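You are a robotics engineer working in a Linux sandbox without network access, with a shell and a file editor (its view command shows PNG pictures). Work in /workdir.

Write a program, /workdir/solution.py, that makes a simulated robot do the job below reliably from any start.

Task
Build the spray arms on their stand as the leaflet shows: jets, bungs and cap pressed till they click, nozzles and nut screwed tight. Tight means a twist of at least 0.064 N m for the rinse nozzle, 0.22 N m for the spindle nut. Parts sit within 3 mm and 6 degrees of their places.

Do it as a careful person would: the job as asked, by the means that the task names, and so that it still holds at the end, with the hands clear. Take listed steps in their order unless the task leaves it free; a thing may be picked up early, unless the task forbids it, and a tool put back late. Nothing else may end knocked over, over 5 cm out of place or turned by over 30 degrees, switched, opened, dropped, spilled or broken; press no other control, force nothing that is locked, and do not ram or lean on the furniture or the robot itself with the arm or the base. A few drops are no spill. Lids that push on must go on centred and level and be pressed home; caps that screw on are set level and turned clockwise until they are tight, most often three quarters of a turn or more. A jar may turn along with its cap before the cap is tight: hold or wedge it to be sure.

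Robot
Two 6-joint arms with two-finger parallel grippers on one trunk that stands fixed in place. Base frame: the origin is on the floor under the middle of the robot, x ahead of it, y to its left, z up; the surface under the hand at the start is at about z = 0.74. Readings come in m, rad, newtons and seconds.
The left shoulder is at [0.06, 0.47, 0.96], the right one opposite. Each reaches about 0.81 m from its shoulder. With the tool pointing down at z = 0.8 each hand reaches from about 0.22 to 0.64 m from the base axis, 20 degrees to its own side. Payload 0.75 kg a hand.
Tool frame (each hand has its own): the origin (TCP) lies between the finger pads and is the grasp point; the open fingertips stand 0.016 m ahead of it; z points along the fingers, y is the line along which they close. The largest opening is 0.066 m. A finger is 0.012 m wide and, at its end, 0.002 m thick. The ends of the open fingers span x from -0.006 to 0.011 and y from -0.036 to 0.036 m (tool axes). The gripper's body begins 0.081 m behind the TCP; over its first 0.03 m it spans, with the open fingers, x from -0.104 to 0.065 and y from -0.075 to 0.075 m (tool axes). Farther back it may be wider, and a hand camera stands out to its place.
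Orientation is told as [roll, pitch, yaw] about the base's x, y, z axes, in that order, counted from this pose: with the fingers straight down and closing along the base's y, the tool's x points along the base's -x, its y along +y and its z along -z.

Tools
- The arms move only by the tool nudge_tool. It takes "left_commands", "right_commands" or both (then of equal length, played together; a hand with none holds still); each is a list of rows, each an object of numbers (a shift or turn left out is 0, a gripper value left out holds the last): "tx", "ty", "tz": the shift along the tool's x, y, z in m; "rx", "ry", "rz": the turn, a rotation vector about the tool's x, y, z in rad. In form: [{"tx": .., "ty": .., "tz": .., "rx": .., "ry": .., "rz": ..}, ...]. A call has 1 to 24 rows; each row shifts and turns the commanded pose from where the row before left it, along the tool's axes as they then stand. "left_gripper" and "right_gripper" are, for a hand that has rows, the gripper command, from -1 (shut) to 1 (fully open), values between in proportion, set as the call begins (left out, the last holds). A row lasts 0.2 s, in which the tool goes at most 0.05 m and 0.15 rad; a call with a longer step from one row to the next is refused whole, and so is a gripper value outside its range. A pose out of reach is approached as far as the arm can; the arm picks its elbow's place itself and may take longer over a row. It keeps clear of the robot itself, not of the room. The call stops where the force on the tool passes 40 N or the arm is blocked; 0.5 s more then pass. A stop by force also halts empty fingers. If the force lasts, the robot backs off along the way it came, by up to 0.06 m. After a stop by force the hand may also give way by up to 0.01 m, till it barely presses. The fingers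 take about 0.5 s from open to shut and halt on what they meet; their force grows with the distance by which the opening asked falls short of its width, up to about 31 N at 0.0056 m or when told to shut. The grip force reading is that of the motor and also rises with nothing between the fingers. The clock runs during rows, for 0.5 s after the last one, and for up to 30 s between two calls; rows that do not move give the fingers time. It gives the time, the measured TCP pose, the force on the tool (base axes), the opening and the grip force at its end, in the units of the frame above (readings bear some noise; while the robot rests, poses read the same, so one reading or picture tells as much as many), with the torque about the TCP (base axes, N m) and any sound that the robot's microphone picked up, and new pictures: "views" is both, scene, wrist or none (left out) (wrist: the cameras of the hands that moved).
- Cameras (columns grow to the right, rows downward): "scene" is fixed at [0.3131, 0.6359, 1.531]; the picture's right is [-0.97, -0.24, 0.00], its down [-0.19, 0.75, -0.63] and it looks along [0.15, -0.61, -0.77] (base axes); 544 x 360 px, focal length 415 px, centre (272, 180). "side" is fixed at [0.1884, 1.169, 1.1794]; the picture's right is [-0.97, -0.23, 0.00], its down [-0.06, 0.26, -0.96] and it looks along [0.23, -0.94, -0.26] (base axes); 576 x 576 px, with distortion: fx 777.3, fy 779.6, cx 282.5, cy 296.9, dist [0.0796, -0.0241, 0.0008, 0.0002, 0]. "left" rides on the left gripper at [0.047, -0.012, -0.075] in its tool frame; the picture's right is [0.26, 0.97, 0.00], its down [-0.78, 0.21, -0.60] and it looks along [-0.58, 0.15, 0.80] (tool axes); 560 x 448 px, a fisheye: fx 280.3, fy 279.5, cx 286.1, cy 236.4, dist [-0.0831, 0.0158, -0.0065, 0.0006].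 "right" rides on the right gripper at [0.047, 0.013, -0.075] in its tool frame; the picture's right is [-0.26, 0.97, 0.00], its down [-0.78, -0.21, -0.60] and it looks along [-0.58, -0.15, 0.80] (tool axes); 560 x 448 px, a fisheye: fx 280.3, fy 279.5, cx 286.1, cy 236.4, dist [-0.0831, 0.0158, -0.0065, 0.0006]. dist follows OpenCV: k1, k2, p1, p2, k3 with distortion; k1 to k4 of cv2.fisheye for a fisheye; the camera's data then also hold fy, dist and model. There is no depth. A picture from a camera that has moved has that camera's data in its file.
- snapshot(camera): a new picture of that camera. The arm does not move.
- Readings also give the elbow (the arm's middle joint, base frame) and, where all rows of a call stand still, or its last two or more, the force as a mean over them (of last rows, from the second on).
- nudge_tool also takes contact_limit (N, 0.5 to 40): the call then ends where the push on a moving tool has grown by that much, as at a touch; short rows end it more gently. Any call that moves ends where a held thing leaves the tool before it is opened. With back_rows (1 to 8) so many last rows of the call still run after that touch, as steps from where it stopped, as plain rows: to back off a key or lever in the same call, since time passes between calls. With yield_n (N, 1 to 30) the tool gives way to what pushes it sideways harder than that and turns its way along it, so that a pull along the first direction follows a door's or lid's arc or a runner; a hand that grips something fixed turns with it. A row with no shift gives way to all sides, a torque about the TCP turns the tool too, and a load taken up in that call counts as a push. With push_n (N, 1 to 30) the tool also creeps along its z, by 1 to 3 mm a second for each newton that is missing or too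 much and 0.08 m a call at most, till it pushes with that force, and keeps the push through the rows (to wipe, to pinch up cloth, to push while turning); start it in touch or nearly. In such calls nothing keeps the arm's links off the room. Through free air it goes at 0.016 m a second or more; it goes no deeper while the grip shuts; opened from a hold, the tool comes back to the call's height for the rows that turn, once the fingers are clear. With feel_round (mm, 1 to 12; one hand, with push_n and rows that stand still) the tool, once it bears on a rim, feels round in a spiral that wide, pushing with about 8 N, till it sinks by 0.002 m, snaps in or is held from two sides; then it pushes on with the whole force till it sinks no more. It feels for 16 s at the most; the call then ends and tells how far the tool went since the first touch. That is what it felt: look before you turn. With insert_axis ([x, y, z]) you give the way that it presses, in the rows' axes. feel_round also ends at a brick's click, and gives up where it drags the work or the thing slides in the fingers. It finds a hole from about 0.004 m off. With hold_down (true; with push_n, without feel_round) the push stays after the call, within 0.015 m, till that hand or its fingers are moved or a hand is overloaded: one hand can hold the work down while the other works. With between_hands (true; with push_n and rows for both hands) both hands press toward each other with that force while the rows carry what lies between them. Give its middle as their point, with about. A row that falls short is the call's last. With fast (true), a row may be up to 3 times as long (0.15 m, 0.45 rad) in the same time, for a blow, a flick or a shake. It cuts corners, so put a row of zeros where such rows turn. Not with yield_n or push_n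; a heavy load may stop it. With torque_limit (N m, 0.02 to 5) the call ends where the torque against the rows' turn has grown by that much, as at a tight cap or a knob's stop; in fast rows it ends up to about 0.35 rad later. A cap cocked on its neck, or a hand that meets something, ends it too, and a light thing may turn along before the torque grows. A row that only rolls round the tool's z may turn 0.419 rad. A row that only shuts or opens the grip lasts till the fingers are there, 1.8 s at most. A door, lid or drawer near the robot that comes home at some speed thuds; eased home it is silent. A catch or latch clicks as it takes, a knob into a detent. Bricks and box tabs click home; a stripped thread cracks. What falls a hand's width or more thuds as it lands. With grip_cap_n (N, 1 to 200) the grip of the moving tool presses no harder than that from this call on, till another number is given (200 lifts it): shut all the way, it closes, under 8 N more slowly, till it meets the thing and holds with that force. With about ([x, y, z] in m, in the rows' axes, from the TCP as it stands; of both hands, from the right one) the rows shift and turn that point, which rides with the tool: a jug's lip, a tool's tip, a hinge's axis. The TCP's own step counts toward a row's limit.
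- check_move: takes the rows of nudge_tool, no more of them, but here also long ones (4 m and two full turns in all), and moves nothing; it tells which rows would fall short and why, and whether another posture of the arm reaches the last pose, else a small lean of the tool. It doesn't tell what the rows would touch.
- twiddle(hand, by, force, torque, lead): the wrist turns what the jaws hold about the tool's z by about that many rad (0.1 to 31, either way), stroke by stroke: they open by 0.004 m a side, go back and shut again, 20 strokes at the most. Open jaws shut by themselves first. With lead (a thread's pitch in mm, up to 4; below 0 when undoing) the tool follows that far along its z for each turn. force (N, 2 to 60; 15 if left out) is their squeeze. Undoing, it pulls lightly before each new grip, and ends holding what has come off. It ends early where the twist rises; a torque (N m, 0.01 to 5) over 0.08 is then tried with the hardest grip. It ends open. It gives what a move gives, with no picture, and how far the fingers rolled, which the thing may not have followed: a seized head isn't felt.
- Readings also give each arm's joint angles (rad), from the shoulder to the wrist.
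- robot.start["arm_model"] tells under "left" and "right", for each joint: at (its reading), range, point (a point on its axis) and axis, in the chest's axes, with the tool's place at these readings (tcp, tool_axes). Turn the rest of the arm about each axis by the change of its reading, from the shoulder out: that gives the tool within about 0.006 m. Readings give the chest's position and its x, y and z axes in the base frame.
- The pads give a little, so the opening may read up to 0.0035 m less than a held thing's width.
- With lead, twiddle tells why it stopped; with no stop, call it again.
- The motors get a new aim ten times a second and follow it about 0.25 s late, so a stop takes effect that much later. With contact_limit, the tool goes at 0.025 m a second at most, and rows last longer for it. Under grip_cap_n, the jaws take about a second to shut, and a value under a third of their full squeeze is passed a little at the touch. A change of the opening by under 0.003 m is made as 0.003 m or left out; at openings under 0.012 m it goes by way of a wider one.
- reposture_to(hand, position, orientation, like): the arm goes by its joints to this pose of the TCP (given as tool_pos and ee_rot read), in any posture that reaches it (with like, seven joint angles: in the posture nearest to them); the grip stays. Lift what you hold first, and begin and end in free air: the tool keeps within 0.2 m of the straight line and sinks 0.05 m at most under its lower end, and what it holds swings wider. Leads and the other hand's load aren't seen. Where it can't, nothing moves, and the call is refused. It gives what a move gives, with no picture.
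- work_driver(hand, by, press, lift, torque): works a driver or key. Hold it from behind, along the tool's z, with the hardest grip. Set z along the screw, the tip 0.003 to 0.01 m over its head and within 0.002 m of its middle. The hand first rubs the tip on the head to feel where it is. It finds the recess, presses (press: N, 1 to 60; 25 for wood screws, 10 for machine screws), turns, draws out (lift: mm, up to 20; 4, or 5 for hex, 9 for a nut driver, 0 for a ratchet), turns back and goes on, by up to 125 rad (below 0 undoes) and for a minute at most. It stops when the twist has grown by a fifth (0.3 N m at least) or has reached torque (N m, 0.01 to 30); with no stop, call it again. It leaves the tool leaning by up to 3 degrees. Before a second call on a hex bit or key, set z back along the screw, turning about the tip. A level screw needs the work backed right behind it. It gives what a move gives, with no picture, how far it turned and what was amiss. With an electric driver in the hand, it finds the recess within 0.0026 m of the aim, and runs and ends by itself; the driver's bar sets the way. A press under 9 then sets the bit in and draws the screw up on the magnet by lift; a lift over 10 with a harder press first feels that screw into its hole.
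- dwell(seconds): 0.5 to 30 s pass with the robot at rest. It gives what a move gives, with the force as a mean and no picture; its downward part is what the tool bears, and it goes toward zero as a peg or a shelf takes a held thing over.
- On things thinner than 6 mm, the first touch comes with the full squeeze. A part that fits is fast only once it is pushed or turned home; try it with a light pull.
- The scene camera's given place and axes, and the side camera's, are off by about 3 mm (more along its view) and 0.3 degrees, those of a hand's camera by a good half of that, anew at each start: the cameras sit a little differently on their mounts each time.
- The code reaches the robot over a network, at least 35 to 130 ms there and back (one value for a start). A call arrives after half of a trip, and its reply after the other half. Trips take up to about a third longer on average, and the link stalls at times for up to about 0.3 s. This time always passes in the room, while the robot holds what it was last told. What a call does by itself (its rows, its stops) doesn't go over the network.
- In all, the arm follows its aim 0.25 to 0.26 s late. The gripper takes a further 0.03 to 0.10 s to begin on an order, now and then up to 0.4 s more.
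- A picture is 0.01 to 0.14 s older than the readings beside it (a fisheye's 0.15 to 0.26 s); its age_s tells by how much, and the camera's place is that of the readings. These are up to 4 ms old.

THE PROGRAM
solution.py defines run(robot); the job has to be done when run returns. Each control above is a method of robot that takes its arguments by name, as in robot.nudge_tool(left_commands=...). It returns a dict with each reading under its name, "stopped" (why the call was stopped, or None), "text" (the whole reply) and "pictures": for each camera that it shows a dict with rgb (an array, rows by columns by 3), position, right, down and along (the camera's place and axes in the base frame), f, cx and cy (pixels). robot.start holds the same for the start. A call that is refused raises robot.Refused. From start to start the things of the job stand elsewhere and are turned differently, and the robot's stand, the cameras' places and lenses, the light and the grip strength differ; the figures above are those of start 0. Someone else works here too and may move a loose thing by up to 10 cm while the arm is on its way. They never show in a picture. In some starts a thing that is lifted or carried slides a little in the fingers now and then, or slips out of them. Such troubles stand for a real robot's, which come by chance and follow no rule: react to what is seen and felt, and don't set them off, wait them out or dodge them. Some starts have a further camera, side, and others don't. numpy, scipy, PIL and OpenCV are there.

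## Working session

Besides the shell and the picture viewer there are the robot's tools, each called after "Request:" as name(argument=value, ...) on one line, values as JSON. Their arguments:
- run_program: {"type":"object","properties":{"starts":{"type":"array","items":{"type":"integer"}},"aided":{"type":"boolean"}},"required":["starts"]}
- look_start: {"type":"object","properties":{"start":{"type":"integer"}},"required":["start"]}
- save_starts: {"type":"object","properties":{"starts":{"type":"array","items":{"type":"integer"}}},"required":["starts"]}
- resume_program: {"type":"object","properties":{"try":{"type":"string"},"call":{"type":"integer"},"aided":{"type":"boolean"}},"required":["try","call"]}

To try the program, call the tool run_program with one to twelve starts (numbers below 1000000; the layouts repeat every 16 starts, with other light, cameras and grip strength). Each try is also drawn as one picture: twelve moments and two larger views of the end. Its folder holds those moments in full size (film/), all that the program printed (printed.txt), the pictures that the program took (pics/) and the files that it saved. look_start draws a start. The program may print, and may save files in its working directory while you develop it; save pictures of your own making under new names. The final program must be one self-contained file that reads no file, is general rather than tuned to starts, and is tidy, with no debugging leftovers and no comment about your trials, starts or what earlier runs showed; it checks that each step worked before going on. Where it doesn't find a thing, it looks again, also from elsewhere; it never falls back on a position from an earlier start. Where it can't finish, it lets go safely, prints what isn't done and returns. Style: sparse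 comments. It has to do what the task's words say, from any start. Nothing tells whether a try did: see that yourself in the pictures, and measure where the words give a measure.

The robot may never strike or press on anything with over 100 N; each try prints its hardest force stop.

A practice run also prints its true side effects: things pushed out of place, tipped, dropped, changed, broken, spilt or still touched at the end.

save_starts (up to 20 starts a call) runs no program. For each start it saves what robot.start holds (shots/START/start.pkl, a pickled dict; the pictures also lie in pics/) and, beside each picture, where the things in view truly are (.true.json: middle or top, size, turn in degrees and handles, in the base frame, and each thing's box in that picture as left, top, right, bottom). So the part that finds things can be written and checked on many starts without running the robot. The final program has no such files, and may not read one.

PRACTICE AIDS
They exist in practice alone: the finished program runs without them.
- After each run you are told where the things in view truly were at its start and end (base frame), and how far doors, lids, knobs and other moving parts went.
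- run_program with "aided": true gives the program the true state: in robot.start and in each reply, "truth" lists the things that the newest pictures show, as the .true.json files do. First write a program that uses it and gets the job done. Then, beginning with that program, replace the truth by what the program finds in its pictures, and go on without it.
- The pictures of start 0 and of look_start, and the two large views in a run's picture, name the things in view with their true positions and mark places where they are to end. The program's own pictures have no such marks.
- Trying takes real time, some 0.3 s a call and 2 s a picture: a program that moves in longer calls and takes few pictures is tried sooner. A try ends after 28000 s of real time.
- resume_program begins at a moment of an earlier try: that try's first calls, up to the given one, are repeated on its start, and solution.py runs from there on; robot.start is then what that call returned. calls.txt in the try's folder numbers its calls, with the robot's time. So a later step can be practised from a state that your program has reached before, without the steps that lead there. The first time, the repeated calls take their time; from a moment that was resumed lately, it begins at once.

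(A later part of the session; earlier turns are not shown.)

```bash
cd /workdir; cat src/k_job.py
```

```text
class Hands:
    """Moves the arms about the table, and keeps the knowledge of it up to date."""

    def __init__(self, robot):
        self.robot, self.world = robot, World()
        self.arms = [Arm(robot, side) for side in ("left", "right")]
        self.out, self.held, self.origin, self.target, self.searches = None, None, None, np.eye(4), 0

    def nearest(self, point):
        return self.arms[int(point[1] < 0)]

    def travel(self, arm, goal, opening=None, look=True):
        if self.out not in (None, arm):
            self.park()
        self.out, self.target = arm, goal
        balls = hand_balls(max(opening or 0, arm.opening), self.held)
        arm.follow(way_to(self.world, arm, goal, balls), rest=2 * look, opening=opening, look=look)
        return arm.eye() if look else None

    def park(self):
        if self.out:
            self.travel(self.out, frame((0.3, 0.36 * np.sign(self.out.chain.shoulder[1]), 0.97), DOWN), look=False)
        self.out = None

    def view(self, arm, point, offset, *how, **more):
        arm = self.out if self.held else arm
        goal = outlook(self.world, arm, point, np.array(offset), *how, held=self.held, **more)
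        return self.travel(arm, goal, None if self.held else OPEN)

    def retreat(self, arm):
        """Rises till the fingers are free to open."""
        poses = raised(arm.pose, np.arange(0.02, 0.15, 0.01)[:, None])
        free = self.world.clearance(poses, hand_balls(OPEN, self.held)) > 8 * MM
        arm.follow(arm.line(poses[free.argmax() if free.any() else -1], 0.015), learn=False)

    def table_views(self, arm):
        side, twist = np.sign(arm.chain.shoulder[1]), (-1) ** self.searches
        for x, y, turned, tilt in ((0.34, 0.07, 0.7, 0), (0.56, 0.12, 0.3, 0.3), (0.55, 0.26, -0.6, 0.2),
                                   (0.53, 0.44, 0.5, 0.1), (0.35, 0.44, -0.9, 0), (0.36, 0.25, 1.0, -0.1)):
            yield self.view(arm, np.array([x, side * y, TABLE]), EZ * 0.17, turned * side * twist, tilt, high=True)

    def stand_views(self, arm):
        for distance, turned, tilt in ((0.2, 0, 0.2), (0.15, 0.9, 0.3), (0.15, -0.9, 0.3)):
            yield self.view(arm, self.world.stand.T[:3, 3] + EZ * 0.03, EZ * distance, turned, tilt, high=True)

    def seek_stand(self, eyes, sway=1.0):
        """Looks for the stand in the pictures, and then from above."""
        near = self.world.stand.T[:3, 3] if self.world.stand else np.array([0.5, 0, TABLE])
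        more = (self.view(arm, near + shift, EZ * 0.24, turned, 0.2, high=True)
                for shift, turned in ((0, 0), (-0.08 * EX, 0.8), (0.08 * EX, -0.8))
                for arm in sorted(self.arms, key=lambda arm: arm is not self.out))
        for eye in itertools.chain(eyes, more):
            stand = self.world.find_stand(eye, sway)
            if stand:
                self.world.stand = stand
                return
        raise Trouble("the stand is not to be seen")

    def survey(self):
        """Calibrates the arms and their cameras, and finds the stand, the trays and the parts."""
        world, calibration, eyes = self.world, Calibration(self.arms), []
        for arm in self.arms:
            first = arm.eye()
            arm.sync()
            arm.follow(arm.arc(frame((0.33, 0.33 * np.sign(arm.chain.shoulder[1]), 0.97), DOWN)), rest=2,
                       opening=30 * MM, look=True)
            fit_mount(arm, [first, arm.eye()])
        scene = self.robot.start["pictures"]["scene"]
        world.stand = world.find_stand(Eye(scene, camera_pose(scene)))
        if not world.stand:
            self.seek_stand([], 6.0)
        calibration.add_mark(world.stand, 8 * MM)
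        for arm in self.arms:
            seen = []
            for eye in itertools.chain(self.stand_views(arm), self.table_views(arm)):
                share = calibration.sight(eye, world.stand, 0.55)
                stand = 0 < share < 0.4 and world.find_stand(eye, 1.0 if calibration.knows(arm) else 6.0)
                if stand:
                    world.stand = stand
                    calibration.add_mark(stand, 15 * MM)
                    share = calibration.sight(eye, stand, 0.55)
                eyes.append(eye)
                seen += [(eye, world.stand)] * int(share > 0.55)
                calibration.solve(eyes)
            if not calibration.knows(arm):
                raise Trouble(f"the {arm.side} hand's camera doesn't see the stand")
            arm.gain = colour_gain(seen)
        self.park()
        world.find_trays(eyes)
        for mark in world.trays:
            calibration.add_mark(mark, 4 * MM)
            for eye in eyes:
                calibration.sight(eye, mark, 0.5)
        calibration.solve(eyes)
        world.map_table(eyes)
        world.find_parts(eyes)

    def search(self):
        """Looks the whole table over again, from other sides than the last time."""
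        world = self.world
        self.searches += 1
        world.phantoms = world.phantoms if self.searches % 3 else []
        eyes = [eye for arm in sorted(self.arms, key=lambda arm: arm is not self.out)
                for eye in itertools.chain(self.stand_views(arm), self.table_views(arm))]
        self.locate(eyes[9], 6 * MM)
        world.find_trays(eyes)
        world.find_parts(eyes)

    def inspect(self, part):
        point = part.middle
        arm = self.nearest(point)
        distance = 0.17 if part.kind.length else 0.09
        self.world.find_again([self.view(arm, point, EZ * distance, turned) for turned in (-0.7, 0.7)], part)

    def locate(self, eye, shift=2 * MM, without=None):
        """The fit of the stand in the picture; None if it had to be sought elsewhere."""
        covers = [(self.held.kind.shape, inv(eye.arm.mount) @ self.held.T)] if self.held else []
        if without and without.filled:
            covers.append((without.kind.shape, inv(eye.T) @ self.world.seated(without).T))
        for shift in (shift, shift + 8 * MM):
            fit = self.world.fit_stand(eye, self.world.stand.T, shift, 1.0, covers, without)
            if fit.share > 0.55 and fit.count > 40:
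                self.world.stand = Thing(STAND, fit.T)
                return fit
        self.seek_stand([])

    def approach(self, arm, pose, opening=None):
        """Goes to the pose, which is given on the stand, and returns the stand's fit as seen from there."""
        local = inv(self.world.stand.T) @ pose
        for _ in range(3):
            goal = self.world.stand.T @ local
            if arm.chain.slack(arm.joints(goal)) < 0.01:
                break
            eye = self.travel(arm, goal, opening)
            if self.held:
                self.check_held(eye)
            fit = self.locate(eye)
            if fit and norm(gap(self.world.stand.T @ local, goal)[:3]) < 8 * MM:
                return fit
        raise Trouble("the stand is not where it was")

    def check_held(self, eye):
        """Measures how the part lies in the fingers."""
        kind, camera = self.held.kind, inv(eye.arm.mount)
        part = inv(frame(PAD)) @ self.held.T

        stand = [(STAND.shape, inv(eye.T) @ self.world.stand.T)]

        def fitted(spread):
            sight = Sight(eye, kind.shape, lambda x: camera @ moved(frame(PAD), x) @ part, lambda x: stand)
            fit = Fit([sight], spread).search().refine()
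            return (fit.share, moved(frame(PAD), fit.x) @ part) if len(sight.P) > 15 else (0.5, self.held.T)

        share, T = fitted((2 * MM, 0.7 * MM, 2 * MM, 0.015, 0.06, 0.015))
        if share < 0.7:
            wider = fitted((5 * MM, 0.7 * MM, 5 * MM, 0.04, 0.3, 0.04))
            share, T = wider if wider[0] > max(share + 0.08, 0.55) else (share, T)
        if share < 0.38:
            raise Trouble(f"the {kind.name} is not in the fingers as it should be")
        self.held = Thing(kind, T)

    def pick(self, arm, station, grip):
        """Takes up the part, unless it turns out to lie otherwise than was thought."""
        world, part = self.world, station.thing
        kind, choice = part.kind, station.choice[self.arms.index(arm), grip]
        width, above = span(kind, grip), raised(station.tools[choice], HOVER)
        wide = [min(width + more, OPEN) for more in (3 * PLAY, 2 * PLAY)]
        wide = [w for w in wide if world.clearance(above[None], hand_balls(w), part)[0] > 4 * MM] + [width + PLAY]
        eye = self.travel(arm, above, wide[0])
        if part.bottom < TABLE + 20 * MM:
            world.shade(eye)
        lean = (0.02, 0.02, 0.02) if kind.length else (0.05, 0.05, 0.08 if part.lying else 0.001)
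        fit = fit_in([eye], kind, part.T, (2 * MM, 2 * MM, MM) + lean, 1200)
        seen = Thing(kind, fit.T).rested()
        if fit.share < (0.45 if part.trust == 2 else 0.62) or fit.count < 15:
            part.trust = 0
            return False
        part.T, part.trust = seen.T, 0
        arm.settle(grasps(seen, station.slide)[0][choice], PAD, (MM, 1.2 * MM), opening=width + PLAY)
        held = Thing(kind, inv(arm.pose) @ seen.T)
        held.T[1, 3] -= held.middle[1]
        arm.grip(width - kind.squeeze)
        if not arm.holding or not -4.5 * MM < arm.opening - width < 3 * MM:
            raise Trouble(f"the fingers missed the {kind.name}")
        world.loose.remove(part)
        self.held, self.origin, arm.weight = held, seen, kind.weight
        arm.follow(arm.line(raised(arm.pose, 30 * MM), 0.008), rest=2, learn=False, look=True)
        self.check_held(arm.eye())
        return True

    def release(self, arm):
        if arm.holding:
            arm.grip(min(arm.opening + PLAY + 1.5 * MM, OPEN))
        self.held, arm.weight = None, 0.0
        self.retreat(arm)

    def set_down(self, arm, stations):
        """Puts the held part on the station that suits the grip best."""
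        k, grip = self.arms.index(arm), grip_of(self.held.T[:3, 2])
        station = min(stations, key=lambda s: s.toll[k, grip], default=None)
        if not station or station.toll[k, grip] == np.inf:
            return False
        tool, kind = station.tools[station.way_in[k, grip]].copy(), self.held.kind
        eye = self.travel(arm, raised(tool, 25 * MM))
        with contextlib.suppress(Trouble):
            self.check_held(eye)
        part = Thing(kind, tool @ self.held.T)
        tool[:2, 3] += (station.thing.middle - part.middle)[:2]
        tool[2, 3] += max(station.thing.bottom - part.bottom, -1.5 * MM)
        with contextlib.suppress(Trouble):
            arm.settle(tool, PAD, (3 * MM, 1.5 * MM), 2)
        self.world.loose.append(Thing(kind, station.thing.T, 0))
        self.release(arm)
        return True

    def recover(self):
        """Frees the hand after a mishap."""
        arm, world = self.out, self.world
        if not arm:
            return
        arm.sync()
        if self.held and arm.holding:
            self.retreat(arm)
            kind = self.held.kind
            stations = [Station(world, self.arms, self.origin)] if kind.length else stopovers(world, self.arms, kind)
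            if self.set_down(arm, stations):
                return
            self.travel(arm, raised(self.origin.T @ inv(self.held.T), 2 * MM), look=False)
        if self.held:
            part = Thing(self.held.kind, arm.pose @ self.held.T, 0)
            part.T[2, 3] += world.floor(part.middle) - part.bottom
            world.loose.append(part)
        self.release(arm)


class Job(Hands):
    """Builds the spray arms."""

    first_heading = 0.0

    def haul(self):
        """Draws the stand into good reach."""
        world = self.world
        for _ in range(4):
            plan = best_haul(world, self.arms, self.first_heading)
            if not plan:
                return
            arm, first, last = plan
            local, shift = inv(world.stand.T) @ first, apply(last, PAD) - apply(first, PAD)
            tool = self.approach(arm, raised(first, 45 * MM), 32 * MM).frames[None] @ local
            arm.settle(tool, PAD, (2 * MM, 2 * MM), 2)
            arm.grip(0)
            if arm.opening > 7 * MM:
                with contextlib.suppress(Trouble):
                    self.pull(arm, shift, turn_of(last[:3, :3] @ first[:3, :3].T))
            moved_to = arm.pose @ inv(tool) @ world.stand.T
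            world.stand = Thing(STAND, flat(*moved_to[:2, 3], TABLE, heading(moved_to[:3, 0])))
            arm.grip(30 * MM)
            self.retreat(arm)
            self.locate(self.view(arm, world.stand.T[:3, 3], EZ * 0.16, high=True), 8 * MM)

    def pull(self, arm, shift, turned):
        end, R, force = apply(arm.pose, PAD) + shift, arm.pose[:3, :3], 9.0
        for _ in range(24):
            here = apply(arm.pose, PAD)
            left, way = (end - here) @ unit(shift), unit((end - here) * (1, 1, 0))
            if left < 8 * MM:
                break
            step = min(0.6 * left, 18 * MM)
            share = np.clip(1 - (left - step) / norm(shift), 0, 1)
            q = arm.line(tool_at(end - way * (left - step), turn(turned * share) @ R, PAD))[-1]
            lead = q + arm.give(q, way * force + EZ * 7, PAD) - arm.q
            lead *= min(1, 0.072 / norm(arm.chain.jacobian(q)[:3] @ lead))
            arm.lead_to(arm.q + arm.lead(q) + lead, (0.3, 0.6, 1))
            force = np.clip(force + 150 * (0.8 * step - (apply(arm.pose, PAD) - here) @ way), 3, 18)
        arm.follow([arm.q] * 2, learn=False)

    def place(self, arm, goal):
        """Puts the held part in its hole or on the spindle."""
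        world, kind = self.world, goal.kind
        for attempt in range(4):
            yaws = np.arange(2) * np.pi if kind.length else YAWS
            tools = world.pose(goal) @ frame(R=spin(2, yaws)) @ inv(self.held.T)
            cost = ease(world, arm, tools, kind.width + PLAY, lift=goal.entry + 12 * MM)
            if cost.min() == np.inf:
                raise Trouble(f"the {kind.name} can't be brought to its place in this grip")
            outward = unit((tools[:, :3, 3] - arm.chain.shoulder) * (1, 1, 0))
            cost += 0.05 * np.abs(arm.joints(tools) - arm.q).max(1) - 0.3 * (tools[:, :3, 1] * outward).sum(1) ** 2
            fit = self.approach(arm, raised(tools[cost.argmin()], goal.entry + 12 * MM))
            arm.sounds = ""
            if self.insert(arm, goal, fit.frames[goal.carrier] @ goal.local, attempt > 1):
                goal.filled, goal.proud, goal.wound, self.held = True, kind.loose, 0.0, None
                # a bung tips its bar, so it goes in straight only if it is pressed when let go
                if kind.click and kind is not BUNG:
                    self.press(arm, goal, PAD)
                self.release(arm)
                return self.examine(arm, goal)
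            world.mishaps.append(self.target)
        raise Trouble(f"the {kind.name} would not go on")

    def insert(self, arm, goal, seat, feel):
        """Lowers the part to its seat, pecking round if it meets the rim, and tells whether it got there."""
        kind, tip, part = goal.kind, self.held.T[:3, 3], arm.pose @ self.held.T
        R = turn_between(part[:3, 2], seat[:3, 2]) @ part[:3, :3]
        if kind.length:
            R = spin(2, wrap(heading(seat[:3, 0]) - heading(R[:, 0]), np.pi)) @ R

        def tool(height, offset=(0, 0)):
            return frame(apply(seat, (*offset, height)), R) @ inv(self.held.T)

        def now():
            return apply(inv(seat) @ arm.pose, tip)

        def lower(height, passed, feel):
            if now()[2] > height + 3 * MM:
                arm.follow(arm.line(tool(height), 0.008), learn=False)
            if feel and now()[2] > passed:
                arm.feel_down()
            return now()[2] < passed

        def entered():
            aside, height = norm(now()[:2]), now()[2]
            if goal.carrier:
                return "snap" in arm.sounds or height + 1.5 * max(aside - 2 * MM, 0) < kind.loose + 2.2 * MM
            return height < goal.entry - 2.5 * MM

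        misses = []
        while not entered() and len(misses) < 4:
            arm.settle(tool(goal.entry + 4 * MM, next_aim(misses)), tip, (0.7 * MM if goal.carrier else MM, 1.5 * MM), 3)
            arm.sink(tip, now()[2] - goal.entry + (3.5 if goal.carrier else 6.5) * MM)
            misses.append(now()[:2])
            if not entered() or kind is BUNG:
                arm.work_in(tip, 6.5 if kind is BUNG else 4.5)
            if feel and not entered():
                arm.feel_down()
                break
        there = entered()
        if there and not goal.carrier:
            step = SPINDLE_STEP - goal.local[2, 3]
            there = ((step < 3 * MM or lower(max(step - 8 * MM, -2 * MM), step - 2.5 * MM, True))
                     and lower(kind.loose - 2 * MM, kind.loose + 3 * MM, feel) and norm(now()[:2]) < 4 * MM)
        if not there:
            arm.follow(arm.line(tool(goal.entry + 12 * MM), 0.008), learn=False)
        return there

    def press(self, arm, goal, point):
        """Presses harder and harder till it clicks."""
        rest, start = arm.aim, apply(arm.pose, point)
        try:
            for share in (0.65, 0.95, 1.2, 1.45, 1.7):
                if "snap" in arm.sounds or arm.force > 31 or norm(apply(arm.pose, point) - start) > 11 * MM:
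                    break
                arm.lead_to(rest + arm.give(arm.q, -EZ * share * goal.kind.click, point), (0.5, 1, 1))
        finally:
            goal.done = "snap" in arm.sounds
            goal.proud *= not goal.done
        arm.lead_to(rest, (0.7, 1))

    def press_again(self, goal):
        """Presses on the part's top with the fingers shut."""
        world, kind = self.world, goal.kind
        yaw, tilt = grid(YAWS, TILTS)
        tips = np.c_[3.4 + 5 * np.clip(tilt / 0.15, -1, 1), 0 * tilt, 0 * tilt + 15.7] * MM
        tools = tool_at(apply(world.pose(goal), EZ * (kind.height + 4 * MM)), attitude(yaw, tilt), tips)
        costs = np.array([ease(world, arm, tools, 0) for arm in self.arms])
        k, best = np.unravel_index(costs.argmin(), costs.shape)
        if costs[k, best] == np.inf:
            raise Trouble(f"no hand can press the {kind.name}")
        arm, tip = self.arms[k], tips[best]
        seat = self.approach(arm, raised(tools[best], 25 * MM), 30 * MM).frames[goal.carrier] @ goal.local
        top = apply(seat, EZ * (kind.height + max(goal.proud, kind.loose) + 4 * MM))
        arm.grip(0)
        arm.settle(tool_at(top, tools[best][:3, :3], tip), tip, (0.8 * MM, 1.5 * MM))
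        arm.sounds = ""
        arm.sink(tip, 6 * MM + goal.proud)
        self.press(arm, goal, tip)
        self.retreat(arm)
        goal.tries += 1
        self.examine(arm, goal)

    def screw(self, goal):
        """Turns the part clockwise, stroke by stroke, down its thread and on while the fingers slip on it."""
        kind, part = goal.kind, self.world.seated(goal)
        arm, tilt, first, last = best_stroke(self.world, self.arms, part, self.out)
        yaws = np.linspace(first, last, int((first - last) / (0.26 - 0.12 * abs(tilt))) + 2)
        height = (pad_points(part, np.array([tilt]))[0] - part.T[:3, 3])[2]
        opening, spare = kind.width + 1.4 * PLAY, 1.2 * kind.pitch + 0.3 * MM
        above = tool_at(apply(part.T, EZ * (height + 25 * MM)), attitude(first, tilt), PAD)
        seat = self.approach(arm, above, opening).frames[goal.carrier] @ goal.local
        left, slips, at = max(goal.proud, kind.loose - goal.wound) + spare, 0, 0
        for _ in range(24):
            point = apply(seat, EZ * (height + max(left - spare, 0)))
            tools = tool_at(point, attitude(yaws, tilt), PAD)
            path = list(np.unwrap(arm.joints(tools), axis=0))
            if at:
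                arm.follow(path[at - 1::-1], rest=1, fast=True)
            arm.settle(tools[0], PAD, (1.5 * MM, 1.8 * MM), 3)
            arm.grip(kind.width - kind.squeeze)
            if not -4 * MM < arm.opening - kind.width < 2 * MM:
                raise Trouble(f"the fingers missed the {kind.name}")
            at, slipped = 0, False
            while at < len(path) - 1 and not slipped and (left > spare or at < 8):
                piece = path[at + 1:at + (7 if left > spare + 0.3 * kind.pitch else 5)]
                slipped = self.wind(arm, piece, point, kind.tight + 0.1 + 0.15 * abs(tilt))
                wound = len(piece) * (yaws[0] - yaws[1]) * kind.pitch / (2 * np.pi)
                at, left, goal.wound = at + len(piece), left - wound, goal.wound + wound
            slips += slipped and left < spare + kind.pitch
            arm.grip(opening)
            if left < 0 or slips > 2:
                goal.done, goal.tries = True, goal.tries + 1
                break
        goal.proud = max(left - spare, 0)
        self.retreat(arm)
        self.examine(arm, goal)

    def wind(self, arm, path, point, limit):
        """Turns what is gripped at the point, and tells whether it stuck: then the twist grows, or the fingers roll off."""
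        try:
            arm.follow(path, rest=1, learn=False, fast=True, push=2.5)
        except Trouble:
            return True
        return arm.twist() > limit or norm((apply(arm.pose, PAD) - point)[:2]) > 4 * MM

    def behold(self, arm, goal):
        """The pose, counted from its seat, of the part as seen from the side; None if there is no such part."""
        kind, point, found = goal.kind, self.world.seated(goal).middle, [(0.0, None)]
        facing = wrap(heading(-arm.pose[:3, 0]) - heading(point - arm.chain.shoulder))
        for turned in (facing, facing + 1.3, facing - 1.3):
            eye = self.view(arm, point, np.array([-0.06, 0, 0.04]) * (1.5 if kind.length else 1), turned, 0.1)
            stand = self.locate(eye, without=goal)
            if not stand:
                continue
            for doubt, shift, lean in ((0, 0.4 * MM, 0.02), (0.12, 2 * MM, 0.01 if kind.length else 0.2)):
                seat = inv(eye.T) @ stand.frames[goal.carrier] @ goal.local
                start = frame(EZ * ((goal.proud if goal.filled else kind.loose) + shift))
                sight = Sight(eye, kind.shape, lambda x: seat @ moved(start, x), lambda x: stand.covers)
                fit = Fit([sight], (shift, shift, 2 * MM + shift, lean, lean, 0.015)).search().refine()
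                found.append((fit.share * (fit.count > 25) - doubt, moved(start, fit.x)))
                if found[-1][0] > 0.62:
                    return found[-1][1]
        share, T = max(found, key=lambda fit: fit[0])
        return T if share > 0.5 else None

    def examine(self, arm, goal):
        """Checks that the part is in its place, and how high it sits."""
        world, kind, T = self.world, goal.kind, self.behold(arm, goal)
        expected = goal.filled
        highest = 6.8 * MM if kind.click else kind.loose + 3.5 * MM
        goal.filled = T is not None and norm(T[:2, 3]) < 2.5 * MM and T[2, 3] < highest
        goal.proud = max(T[2, 3], 0) if goal.filled else 0.0
        if kind.click:
            goal.done = goal.proud < (2.5 if goal.done else min(0.7 * (goal.tries - 1), 1.5)) * MM
        elif kind.tight:
            goal.done = goal.done and goal.proud < min(0.5 + 0.5 * goal.tries, 2) * MM
        goal.done = goal.filled and (goal.done or not (kind.click or kind.tight))
        if goal.done:
            goal.proud = 0.0
        elif not goal.filled and T is not None:
            world.loose.append(Thing(kind, world.pose(goal) @ T, 2))
        elif not goal.filled and expected:
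            world.loose.append(Thing(kind, world.pose(goal), 0))

    def advance(self, step):
        """Does the next thing that this step of the leaflet needs."""
        world, kind = self.world, step[0].kind
        if self.held:
            return self.recover()
        for goal in step:
            if goal.filled and not goal.done:
                return self.screw(goal) if kind.tight else self.press_again(goal)
        parts, vacant = [part for part in world.loose if part.kind is kind], [goal for goal in step if not goal.filled]
        for part in parts:
            if not part.trust:
                return self.inspect(part)
        move = next_move(world, self.arms, parts, vacant) if parts else None
        if not move:
            self.search()
            if not any(part.kind is kind and part.trust for part in world.loose):
                for goal in vacant:
                    self.examine(self.nearest(world.pose(goal)[:3, 3]), goal)
            return None
        arm, station, grip, where = move
        if not self.pick(arm, station, grip):
            return None
        if isinstance(where, Goal):
            return self.place(arm, where)
        if not self.set_down(arm, [where]):
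            raise Trouble(f"the {kind.name} can't be set down in this grip")

    def attempt(self, action, *arguments):
        """Runs the action, and frees the hand if it goes wrong."""
        for k, act in enumerate([lambda: action(*arguments)] + [self.recover] * 3):
            try:
                act()
                return k == 0
            except (Trouble, self.robot.Refused) as trouble:
                print(trouble)
                self.world.mishaps.append(self.target)
        return False

    def build(self):
        if not any(self.attempt(self.survey) for _ in range(2)):
            return
        self.first_heading = heading(self.world.stand.T[:3, 0])
        any(self.attempt(self.haul) for _ in range(3))
        for step in self.world.steps:
            self.searches, self.world.mishaps = 0, []
            for _ in range(16 + 8 * len(step)):
                if self.searches < 5 and not all(goal.done for goal in step):
                    self.attempt(self.advance, step)
            if not all(goal.done for goal in step):
                return


def run(robot):
    job = Job(robot)
    job.build()
    job.attempt(job.park)
    undone = [goal.kind.name for goal in job.world.goals if not goal.done]
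    print("Not done: " + ", ".join(undone) if undone else "The spray arms are built.")
```

```bash
cd /workdir; cat src/e_arm.py; cat src/f_models.py | sed -n 1,193p
```

```text
class Arm:
    """Moves a hand to true poses, allowing for the calibration and for the joints' friction."""

    BAND = np.array([3.0, 3.5, 7.7, 3.6, 5.2, 4.1]) * 1e-3
    RUN_UP = np.array([3.0, 0, 0, 4.0, -6.0, 5.0]) * 1e-3
    SAG = np.array([0, 0.0395, 0.030, 0.06, 0.06, 0])
    STIFFNESS = np.array([68.0, 270.0, 220.0, 60.0, 130.0, 12.0])

    def __init__(self, robot, side):
        self.robot, self.side = robot, side
        self.chain = Chain(robot.start["arm_model"][side], np.array(robot.start["chest position"]))
        self.offsets, self.trim = np.zeros(6), np.eye(4)
        self.take(robot.start)
        picture = robot.start["pictures"][side]
        self.mount = inv(self.reading) @ camera_pose(picture)
        self.aim, self.asked, self.weight, self.sounds, self.gain = self.q, self.opening, 0.0, "", np.ones(3, np.float32)

    def take(self, reply):
        side, self.reply = self.side, reply
        self.reading = frame(reply[side + "_tool_pos"],
                             Rotation.from_euler("xyz", reply[side + "_ee_rot"]).as_matrix() @ DOWN)
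        q = self.chain.from_readings(reply[side + "_joint angles"])
        J = self.chain.jacobian(q)
        noise = np.diag([0.25] * 3 + [1.2] * 3) ** 2
        self.q = q + J.T @ np.linalg.solve(J @ J.T + noise, gap(self.reading, self.chain.pose(q)))
        self.opening, self.force = reply[side + "_grip_width"], norm(reply[side + "_contact_force"])

    def pose_at(self, q):
        return self.chain.pose(q + self.offsets) @ self.trim

    @property
    def pose(self):
        return self.pose_at(self.q)

    @property
    def holding(self):
        return self.opening > self.asked + 1.2 * MM

    def eye(self):
        eye = Eye(self.reply["pictures"][self.side], self.pose @ self.mount)
        eye.arm, eye.q, eye.opening = self, self.q, self.opening
        eye.mask(self.fingers(self.opening))
        return eye

    def fingers(self, opening):
        return [apply(inv(self.mount), (piece + EY * opening / 2) * (1, side, 1)) for side in (-1, 1) for piece in FINGER]

    def joints(self, T):
        return self.chain.joints(T @ inv(self.trim)) - self.offsets

    def give(self, q, force, point=(0, 0, 0)):
        """How far the joints' aims have to lead for a point of the tool to push with this force."""
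        return force @ self.chain.jacobian(q, apply(self.chain.pose(q), point))[:3] / self.STIFFNESS

    def friction(self, q):
        """The middle and the half width of the band of leads within which the joints stay at rest."""
        T = self.chain.pose(q)
        lead = self.SAG * self.chain.jacobian(q, T[:3, 3] - 0.12 * T[:3, 2])[2]
        if self.weight:
            lead = lead + self.give(q, EZ * self.weight)
        return lead, self.BAND + np.abs(lead) * (0, 0.6, 0, 0, 0, 0)

    def lead(self, q):
        return self.friction(q)[0]

    def sync(self):
        """Makes the commanded pose a known one again, without moving."""
        self.aim = self.q + self.lead(self.q)
        T = self.chain.pose(self.aim)
        with contextlib.suppress(self.robot.Refused):
            self.take(self.robot.reposture_to(
                hand=self.side, position=T[:3, 3].tolist(), like=list(self.reply[self.side + "_joint angles"]),
                orientation=Rotation.from_matrix(T[:3, :3] @ DOWN).as_euler("xyz").tolist()))

    def send(self, aims, opening=None, look=False, **more):
        """Plays the joint aims, one to a row."""
        if opening is not None:
            self.asked = opening
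            more[self.side + "_gripper"] = float(np.clip(opening / (33 * MM) - 1, -1, 1))
        rows, last = [], self.chain.pose(self.aim)
        for q in aims:
            T = self.chain.pose(q)
            step = inv(last) @ T
            rows.append(dict(zip(("tx", "ty", "tz", "rx", "ry", "rz"),
                                 np.r_[step[:3, 3], turn_of(step[:3, :3])].tolist())))
            last = T
        for first in range(0, len(rows), 24):
            views = {"views": "wrist"} if look and first + 24 >= len(rows) else {}
            self.take(self.robot.nudge_tool(**{self.side + "_commands": rows[first:first + 24]}, **more, **views))
            self.sounds += str(self.reply.get("heard") or "")
            stopped = self.reply["stopped"] or ("out of reach" in self.reply["text"] and "out of reach")
            if stopped:
                self.sync()
                raise Trouble(f"the {self.side} arm fell short: {stopped}")
        self.aim = aims[-1]

    def follow(self, path, rest=0, learn=True, push=0.0, **more):
        """Goes through the joint positions. Each aim leads by the dead band on the side that the joint moves to.

        The commanded pose drifts; learn corrects the idea of it by the miss, and suits moves that end in free air.
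        """
        aims, last = [], self.q
        lead, band = self.friction(self.q)
        lean = np.clip((self.aim - self.q - lead) / band, -1, 1)
        for q in path:
            lean = np.clip(lean + (q - last) / 0.0005, -1, 1)
            lead, band = self.friction(q)
            aims.append(q + lead + lean * band + (self.give(q, -EZ * push) if push else 0))
            last = q
        self.send(split(self.chain, self.aim, aims, 2.9 if more.get("fast") else 1) + aims[-1:] * rest, **more)
        if learn:
            self.aim = self.aim - 0.6 * np.clip(path[-1] - self.q, -0.015, 0.015)

    def line(self, goal, speed=0.03, start=None):
        path = [self.q if start is None else start]
        first = self.pose_at(path[0])
        d = gap(goal, first)
        for s in eased(max(norm(d[:3]), 0.25 * norm(d[3:])), speed):
            path.append(path[-1] + wrap(self.joints(moved(first, d * s)) - path[-1]))
        return list(np.clip(path[1:], self.chain.LOW - 0.1, self.chain.HIGH + 0.1))

    def arc(self, goal, speed=0.044, start=None):
        start = self.q if start is None else start
        d = self.joints(goal) - start
        size = max(norm(goal[:3, 3] - self.pose_at(start)[:3, 3]), 0.33 * np.abs(d[:5]).max(), 0.25 * abs(d[5]))
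        return [start + d * s for s in eased(size, speed)]

    def sinking(self, q, point):
        """The rates at which the three big joints lower a point of the tool. The wrist, which sticks, stays at rest."""
        return np.r_[np.linalg.solve(self.chain.jacobian(q, apply(self.chain.pose(q), point))[:3, :3], -EZ), 0, 0, 0]

    def settle(self, goal, point, tolerance, tries=4, **more):
        """Comes down to the pose, anew till a point of the tool is within a level and an upright tolerance."""
        q = self.line(goal)[-1]
        back = self.sinking(q, point) * 8 * MM + self.RUN_UP
        blocked, miss = 0, apply(goal, point) - apply(self.pose, point)
        for _ in range(tries):
            if blocked > 1 or (norm(miss[:2]) < tolerance[0] and abs(miss[2]) < tolerance[1]):
                break
            self.follow(self.line(self.pose_at(q - back), 0.01) + [q - back * share for share in (1, 0.5, 0.15, 0)], **more)
            miss = apply(goal, point) - apply(self.pose, point)
            blocked = blocked + 1 if miss[2] < -4.5 * MM else 0
        if norm(miss[:2]) > 6 * MM or miss[2] < -2.7 * tolerance[1]:
            raise Trouble(f"something is in the {self.side} hand's way")

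    def sink(self, point, depth):
        """Lowers a point of the tool. The joints that are to rest get the middles of their bands, lest they creep."""
        aim = self.q + self.lead(self.q)
        aim[1:3] = self.aim[1:3]
        self.lead_to(aim + self.sinking(self.q, point) * depth, (0.5, 0.8, 1))

    def work_in(self, point, force):
        """Bears down on a point of the tool, and rocks it."""
        q = self.q + self.sinking(self.q, point) * 2 * MM
        sways = ((0, 0), (0, 1), (1, 1), (1, -1), (-1, -1), (-1, 1), (0, 1), (0, -0.1))
        self.follow([q + (0.004 * a, 0, 0, 0, 0.006 * b, 0) for a, b in sways], learn=False, push=force)

    def lead_to(self, aim, shares):
        self.send(split(self.chain, self.aim, [self.aim + (aim - self.aim) * share for share in shares]))

    def feel_down(self):
        """Feels round for the opening under what is held."""
        with contextlib.suppress(Trouble):
            self.send([self.aim] * 2, push_n=8, feel_round=3, insert_axis=(-self.pose[2, :3]).tolist())
        self.sync()

    def twist(self):
        """The torque with which the wrist turns clockwise."""
        return (self.aim[5] - self.q[5] - self.BAND[5]) * self.STIFFNESS[5]

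    def grip(self, opening):
        self.send([self.aim], opening)


def camera_pose(picture):
    return frame(picture["position"], nearest_turn(np.array([picture["right"], picture["down"], picture["along"]]).T))


def eased(length, speed):
    """Shares of a way, one to a row, that slow down toward its end."""
    left, step = [0.0], max(0.2 * speed, min(speed, 1.5 * MM))
    while left[-1] + 1.3 * step < length:
        left.append(left[-1] + step)
        step = min(2.5 * step, speed)
    return [1 - d / max(length, 1e-9) for d in left[::-1]]


def split(chain, start, aims, scale=1):
    """The aims, with more of them put in where a step is too long for one row."""
    out = []
    for q in aims:
        d = gap(chain.pose(q), chain.pose(start))
        n = int(max(norm(d[:3]) / 0.045, norm(d[3:]) / 0.135, np.abs(q - start).max() / 0.2) / scale) + 1
        out += [start + (q - start) * (k + 1) / n for k in range(n)]
        start = q
    return out


SPINDLE, SPINDLE_STEP = 121 * MM, 91.3 * MM


def finger_shape():
    s = Shape()
    for a, b, step, weight in (((-0.5, 0, 15.7), (7.2, 0, 15.7), 0.8, 1.5),
                               ((-2.42, 0.19, 13), (-23.4, 6, -45), 2, 1),
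                               ((8.59, 3.01, 13.5), (16.89, 21, -28), 2, 1),
                               ((1.74, 1.95, -8), (-26.95, 6.16, -45), 3, 0.3),
                               ((2.99, 2.56, -8), (7.62, 4.54, -30), 3, 0.5)):
        s.line(np.array(a) * MM, np.array(b) * MM, step * MM, weight)
    return s


def stand_shape():
    """The low cradles lie on the x axis, the high ones on the y axis."""
    s = Shape()
    half, top = 110 * MM, 6 * MM
    corners = np.array([(1, 1, 0), (-1, 1, 0), (-1, -1, 0), (1, -1, 0), (1, 1, 0)]) * half
    s.path(corners + EZ * top, step=5 * MM)
    s.path(corners, step=5 * MM, weight=0.4)
    s.box(corners[2], corners[0] + EZ * top)
    s.column((0, 0), (half, half), 0, top)
    for u, v, wide, outer, inner, seat, ear in ((EX, EY, 21.3, 21.7, 17.4, 30, 39.7), (EY, EX, 15.4, 15.9, 11.2, 68, 77.8)):
        for end in (-1, 1):
            def at(a, b, z):
                return (end * u * (89.25 + 5.85 * a) + v * b + EZ * z) * MM
            s.box(at(-1, -wide, 6), at(1, wide, seat))
            s.column(at(0, 0, 0), at(1, outer, 0) - at(0, 0, 0), 0, ear * MM)
            for k in (-1, 1):
                s.box(at(-1, k * wide, seat), at(1, k * (inner + wide) / 2, (seat + ear) / 2))
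                for b, z, weight in ((outer, ear, 1), (inner, seat, 1), (wide, 6, 0.5)):
                    s.line(at(-1, k * b, z), at(1, k * b, z), 3 * MM, weight)
                s.line(at(k, -inner, seat), at(k, inner, seat))
                s.line(at(k, -wide, 6), at(k, wide, 6), weight=0.5)
                for a in (-1, 1):
                    s.path([at(a, k * wide, 6), at(a, k * wide, seat), at(a, k * outer, ear), at(a, k * inner, seat)])
    s.drum(21.6 * MM, top, 21.6 * MM, 18.5 * MM, n=3, weight=0.5)
    s.drum(19.2 * MM, 18.5 * MM, 19.2 * MM, 22.4 * MM, n=0)
    s.drum(5.85 * MM, 22.4 * MM, 5.85 * MM, 91.3 * MM, n=16, weight=0.5)
    s.drum(4.9 * MM, 91.3 * MM, 4.9 * MM, 119.8 * MM, n=8, weight=0.5)
    for r, z, n, weight in ((21.6, 6, 24, 0.5), (21.6, 18.5, 24, 0.5), (19.2, 22.5, 36, 1), (5.85, 91.3, 12, 0.5),
                            (3.9, 120.7, 12, 1)):
        s.circle(r * MM, z * MM, n=n, weight=weight)
    s.column((0, 0), (0, 0), 21.6 * MM, 23 * MM)
    s.column((0, 0), (0, 0), 8 * MM, SPINDLE)
    return s


def lathe(profile, marks=(), faint=()):
    """A round thing from its outline (radius, height in mm) and further circles that show on it."""
    s = Shape()
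    outline = np.array(profile) * MM
    for (r0, z0), (r1, z1) in zip(outline, outline[1:]):
        if z1 > z0:
            s.drum(r0, z0, r1, z1, n=int((z1 - z0) / (1.8 * MM)))
    for k, (r, z) in enumerate(list(profile) + list(marks)):
        s.circle(r * MM, z * MM, n=int(np.clip(3 * r, 10, 32)), weight=0.25 if k in faint else 1.0)
    return s


def bar(length, width, height, holes):
    s = Shape()
    x, y, h = length / 2 * MM, width / 2 * MM, height * MM
    corners = np.array([(x, y, 0), (-x, y, 0), (-x, -y, 0), (x, -y, 0), (x, y, 0)])
    s.box(corners[2], corners[0] + EZ * h)
    s.column((0, 0), (x, y), 0, h)
    s.path(corners + EZ * h, step=5 * MM)
    s.path(corners, step=5 * MM, weight=0.3)
    s.circle(6.3 * MM, h, n=16)
    for at, r in holes:
        for end in (-1, 1):
            s.circle(r * MM, h, (end * at * MM, 0), n=14)
    return s


def tray(collars, pegs=()):
    s = Shape()
    x, y, r, z = 163 * MM, 99.7 * MM, 13 * MM, 4.5 * MM
    for k, (u, v) in enumerate(((1, 1), (-1, 1), (-1, -1), (1, -1))):
        s.circle(r, z, (u * (x - r), v * (y - r)), 4, arc=(k * np.pi / 2, (k + 1) * np.pi / 2))
    s.box((-x, -y, 0), (x, y, 4 * MM))
    s.column((0, 0), (x, y), 0, 4 * MM)
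    for k in (-1, 1):
        s.line((r - x, k * y, z), (x - r, k * y, z), 7 * MM)
        s.line((k * x, r - y, z), (k * x, y - r, z), 7 * MM)
        s.column((0, k * y), (x, 0), 3 * MM, 11 * MM)
        s.column((k * x, 0), (0, y), 3 * MM, 11 * MM)
    for a, b, outer, inner in np.reshape(collars, (-1, 4)) * MM:
        s.drum(outer, 4 * MM, outer, 13 * MM, (a, b), 0)
        s.column((a, b), (0, 0), outer, 13 * MM)
        s.circle(outer, 13 * MM, (a, b), 14, 0.6)
        s.circle(inner, 13 * MM, (a, b), 10, 0.6)
        s.circle(outer, 4 * MM, (a, b), 14, 0.3)
    for at in np.reshape(pegs, (-1, 2)) * MM:
        s.column(at, (0, 0), 13 * MM, 11 * MM)
        s.column(at, (0, 0), 5 * MM, 17 * MM)
    return s


class Kind:
    """A kind of thing, with sizes in mm and its frame in the middle of its underside.

    It is gripped at the height hold, and sits higher by loose until it is pressed till it clicks (N) or screwed tight (N m).
    """

    def __init__(self, name, colour, shape, width, height, length=0, hold=0, stem=0, bore=0, squeeze=10, loose=0, pitch=0,
                 weight=0, click=0, tight=0):
        self.name, self.colour, self.shape, self.weight, self.click, self.tight = name, colour, shape, weight, click, tight
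        self.width, self.height, self.length, self.hold, self.stem, self.bore, self.squeeze, self.loose, self.pitch = (
            v * MM for v in (width, height, length, hold, stem, bore, squeeze, loose, pitch))
        self.middle = frame(EZ * self.height / 2)


def plug(tip, stem, head, crown, marks=()):
    return lathe([(tip, 0), (stem, 2.4), (stem, 8), (head, 8), (head, 19), (crown, 21)], marks, [1])


JET = Kind("jet", "blue", plug(2.8, 4.1, 7.45, 5.5, [(2.4, 21)]), 15, 21, hold=15.5, stem=8, loose=1.4, click=20)
BUNG = Kind("bung", "black", plug(4.5, 5.8, 10.9, 9), 22, 21, hold=15.5, stem=8, loose=3, click=17)
NOZZLE = Kind("nozzle", "brass", plug(2.6, 3.9, 9.45, 7.5, [(1, 21)]), 19, 21, hold=15.5, stem=8, loose=2.8, pitch=1,
              tight=0.064)
RING = Kind("ring", "white", lathe([(16, 0), (16, 8)], [(6.4, 8), (6.4, 0)]), 32, 8, hold=4, bore=12.8)
SPACER = Kind("spacer", "grey", lathe([(10.6, 0), (10.6, 20)], [(6.8, 20)], [0]), 21.5, 20, hold=10, bore=13.6)
NUT = Kind("nut", "black", lathe([(14, 0), (14, 4), (17.3, 4), (17.3, 15.3), (16.3, 16)], [(5.5, 16)], [0, 1, 3]), 35, 16,
           hold=10, loose=9.5, pitch=1.6, tight=0.22)
CAP = Kind("cap", "red", lathe([(8.8, 0), (8.8, 8.4), (9, 12.4), (7, 14.4), (3, 15.8)], (), [3, 4]), 18, 16, hold=6.5,
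           squeeze=3.6, loose=1, click=11)
WIDE = Kind("wide arm", (-1, 0, 1), bar(300, 32.3, 18, [(40, 4.3), (72, 4.3), (104, 4.3), (136, 6.1)]), 32, 18, 300,
            hold=8, weight=4.6)
NARROW = Kind("narrow arm", (-1, 0, 1), bar(264, 20.2, 14, [(58, 4.1), (118, 4.1)]), 20, 14, 264, hold=6.5, weight=2)
STAND = Kind("stand", (-1, 0, 0.8), stand_shape(), 220, 6, 220)
TRAY = Kind("tray", (1, -1.4, 0), tray([]), 200, 4, 326)
TRAYS = (Kind("tray", None, tray([(x, y, 8.6, 4.7) for x in (-75, -25, 25) for y in (-59.5, -14.5)]
                                 + [(80, y, 10.5, 6.6) for y in (-59.5, -14.5)]), 200, 4, 326),
         Kind("tray", None, tray([(x, y, 8.1, 4.5) for x in (-100, -55) for y in (60, 12)], [(0, 64), (0, 10)]), 200, 4, 326))


class Thing:
    """A thing and its pose. trust is 0 where that is a guess, 1 where it was seen from afar and 2 from close by."""

    def __init__(self, kind, T, trust=1):
        self.kind, self.T, self.trust = kind, T, trust

    @property
    def middle(self):
        return apply(self.T, EZ * self.kind.height / 2)

    @property
    def lying(self):
        return abs(self.T[2, 2]) < 0.6

    @property
    def bottom(self):
        return apply(self.T, self.kind.shape.points)[:, 2].min()

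    @property
    def level_axis(self):
        """Its axis as it would be on a level floor."""
        return along(heading(self.T[:3, 2])) if self.lying else EZ * np.sign(self.T[2, 2])

    def rested(self):
        """The same thing, set level if it nearly is."""
        R = turn_between(self.T[:3, 2], self.level_axis)
        if norm(turn_of(R)) > 0.1:
            return self
        return Thing(self.kind, frame(self.middle, R @ self.T[:3, :3]) @ inv(self.kind.middle), self.trust)

    def columns(self):
        """Rows of x, y, heading, half length, half width, rounding and top."""
        kind, (x, y, z) = self.kind, self.middle
        if kind.length:
            rows = np.array(kind.shape.columns)
            rows[:, :2] = apply(self.T, rows[:, :3])[:, :2]
            rows[:, 2] = heading(self.T[:3, 0])
            rows[:, 6] += self.T[2, 3] + abs(self.T[2, 0]) * kind.length / 2
            return rows
        r, h = kind.width / 2, kind.height / 2
        if self.lying:
            return np.array([(x, y, heading(self.T[:3, 2]), h - 3 * MM, r - 3 * MM, 3 * MM, z + r)])
        return np.array([(x, y, 0, 0, 0, r, z + h)])


def beside(columns, P):
    """The level distance of each point from each column, negative inside."""
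    x, y, yaw, a, b, r, _ = columns.T.astype(P.dtype)
    dx, dy = P[..., :1] - x, P[..., 1:2] - y
    u, v = np.abs(dx * np.cos(yaw) + dy * np.sin(yaw)) - a, np.abs(dy * np.cos(yaw) - dx * np.sin(yaw)) - b
    return outside(u, v) - r


def outside(u, v):
    return np.sqrt(np.maximum(u, 0) ** 2 + np.maximum(v, 0) ** 2) + np.minimum(np.maximum(u, v), 0)
```

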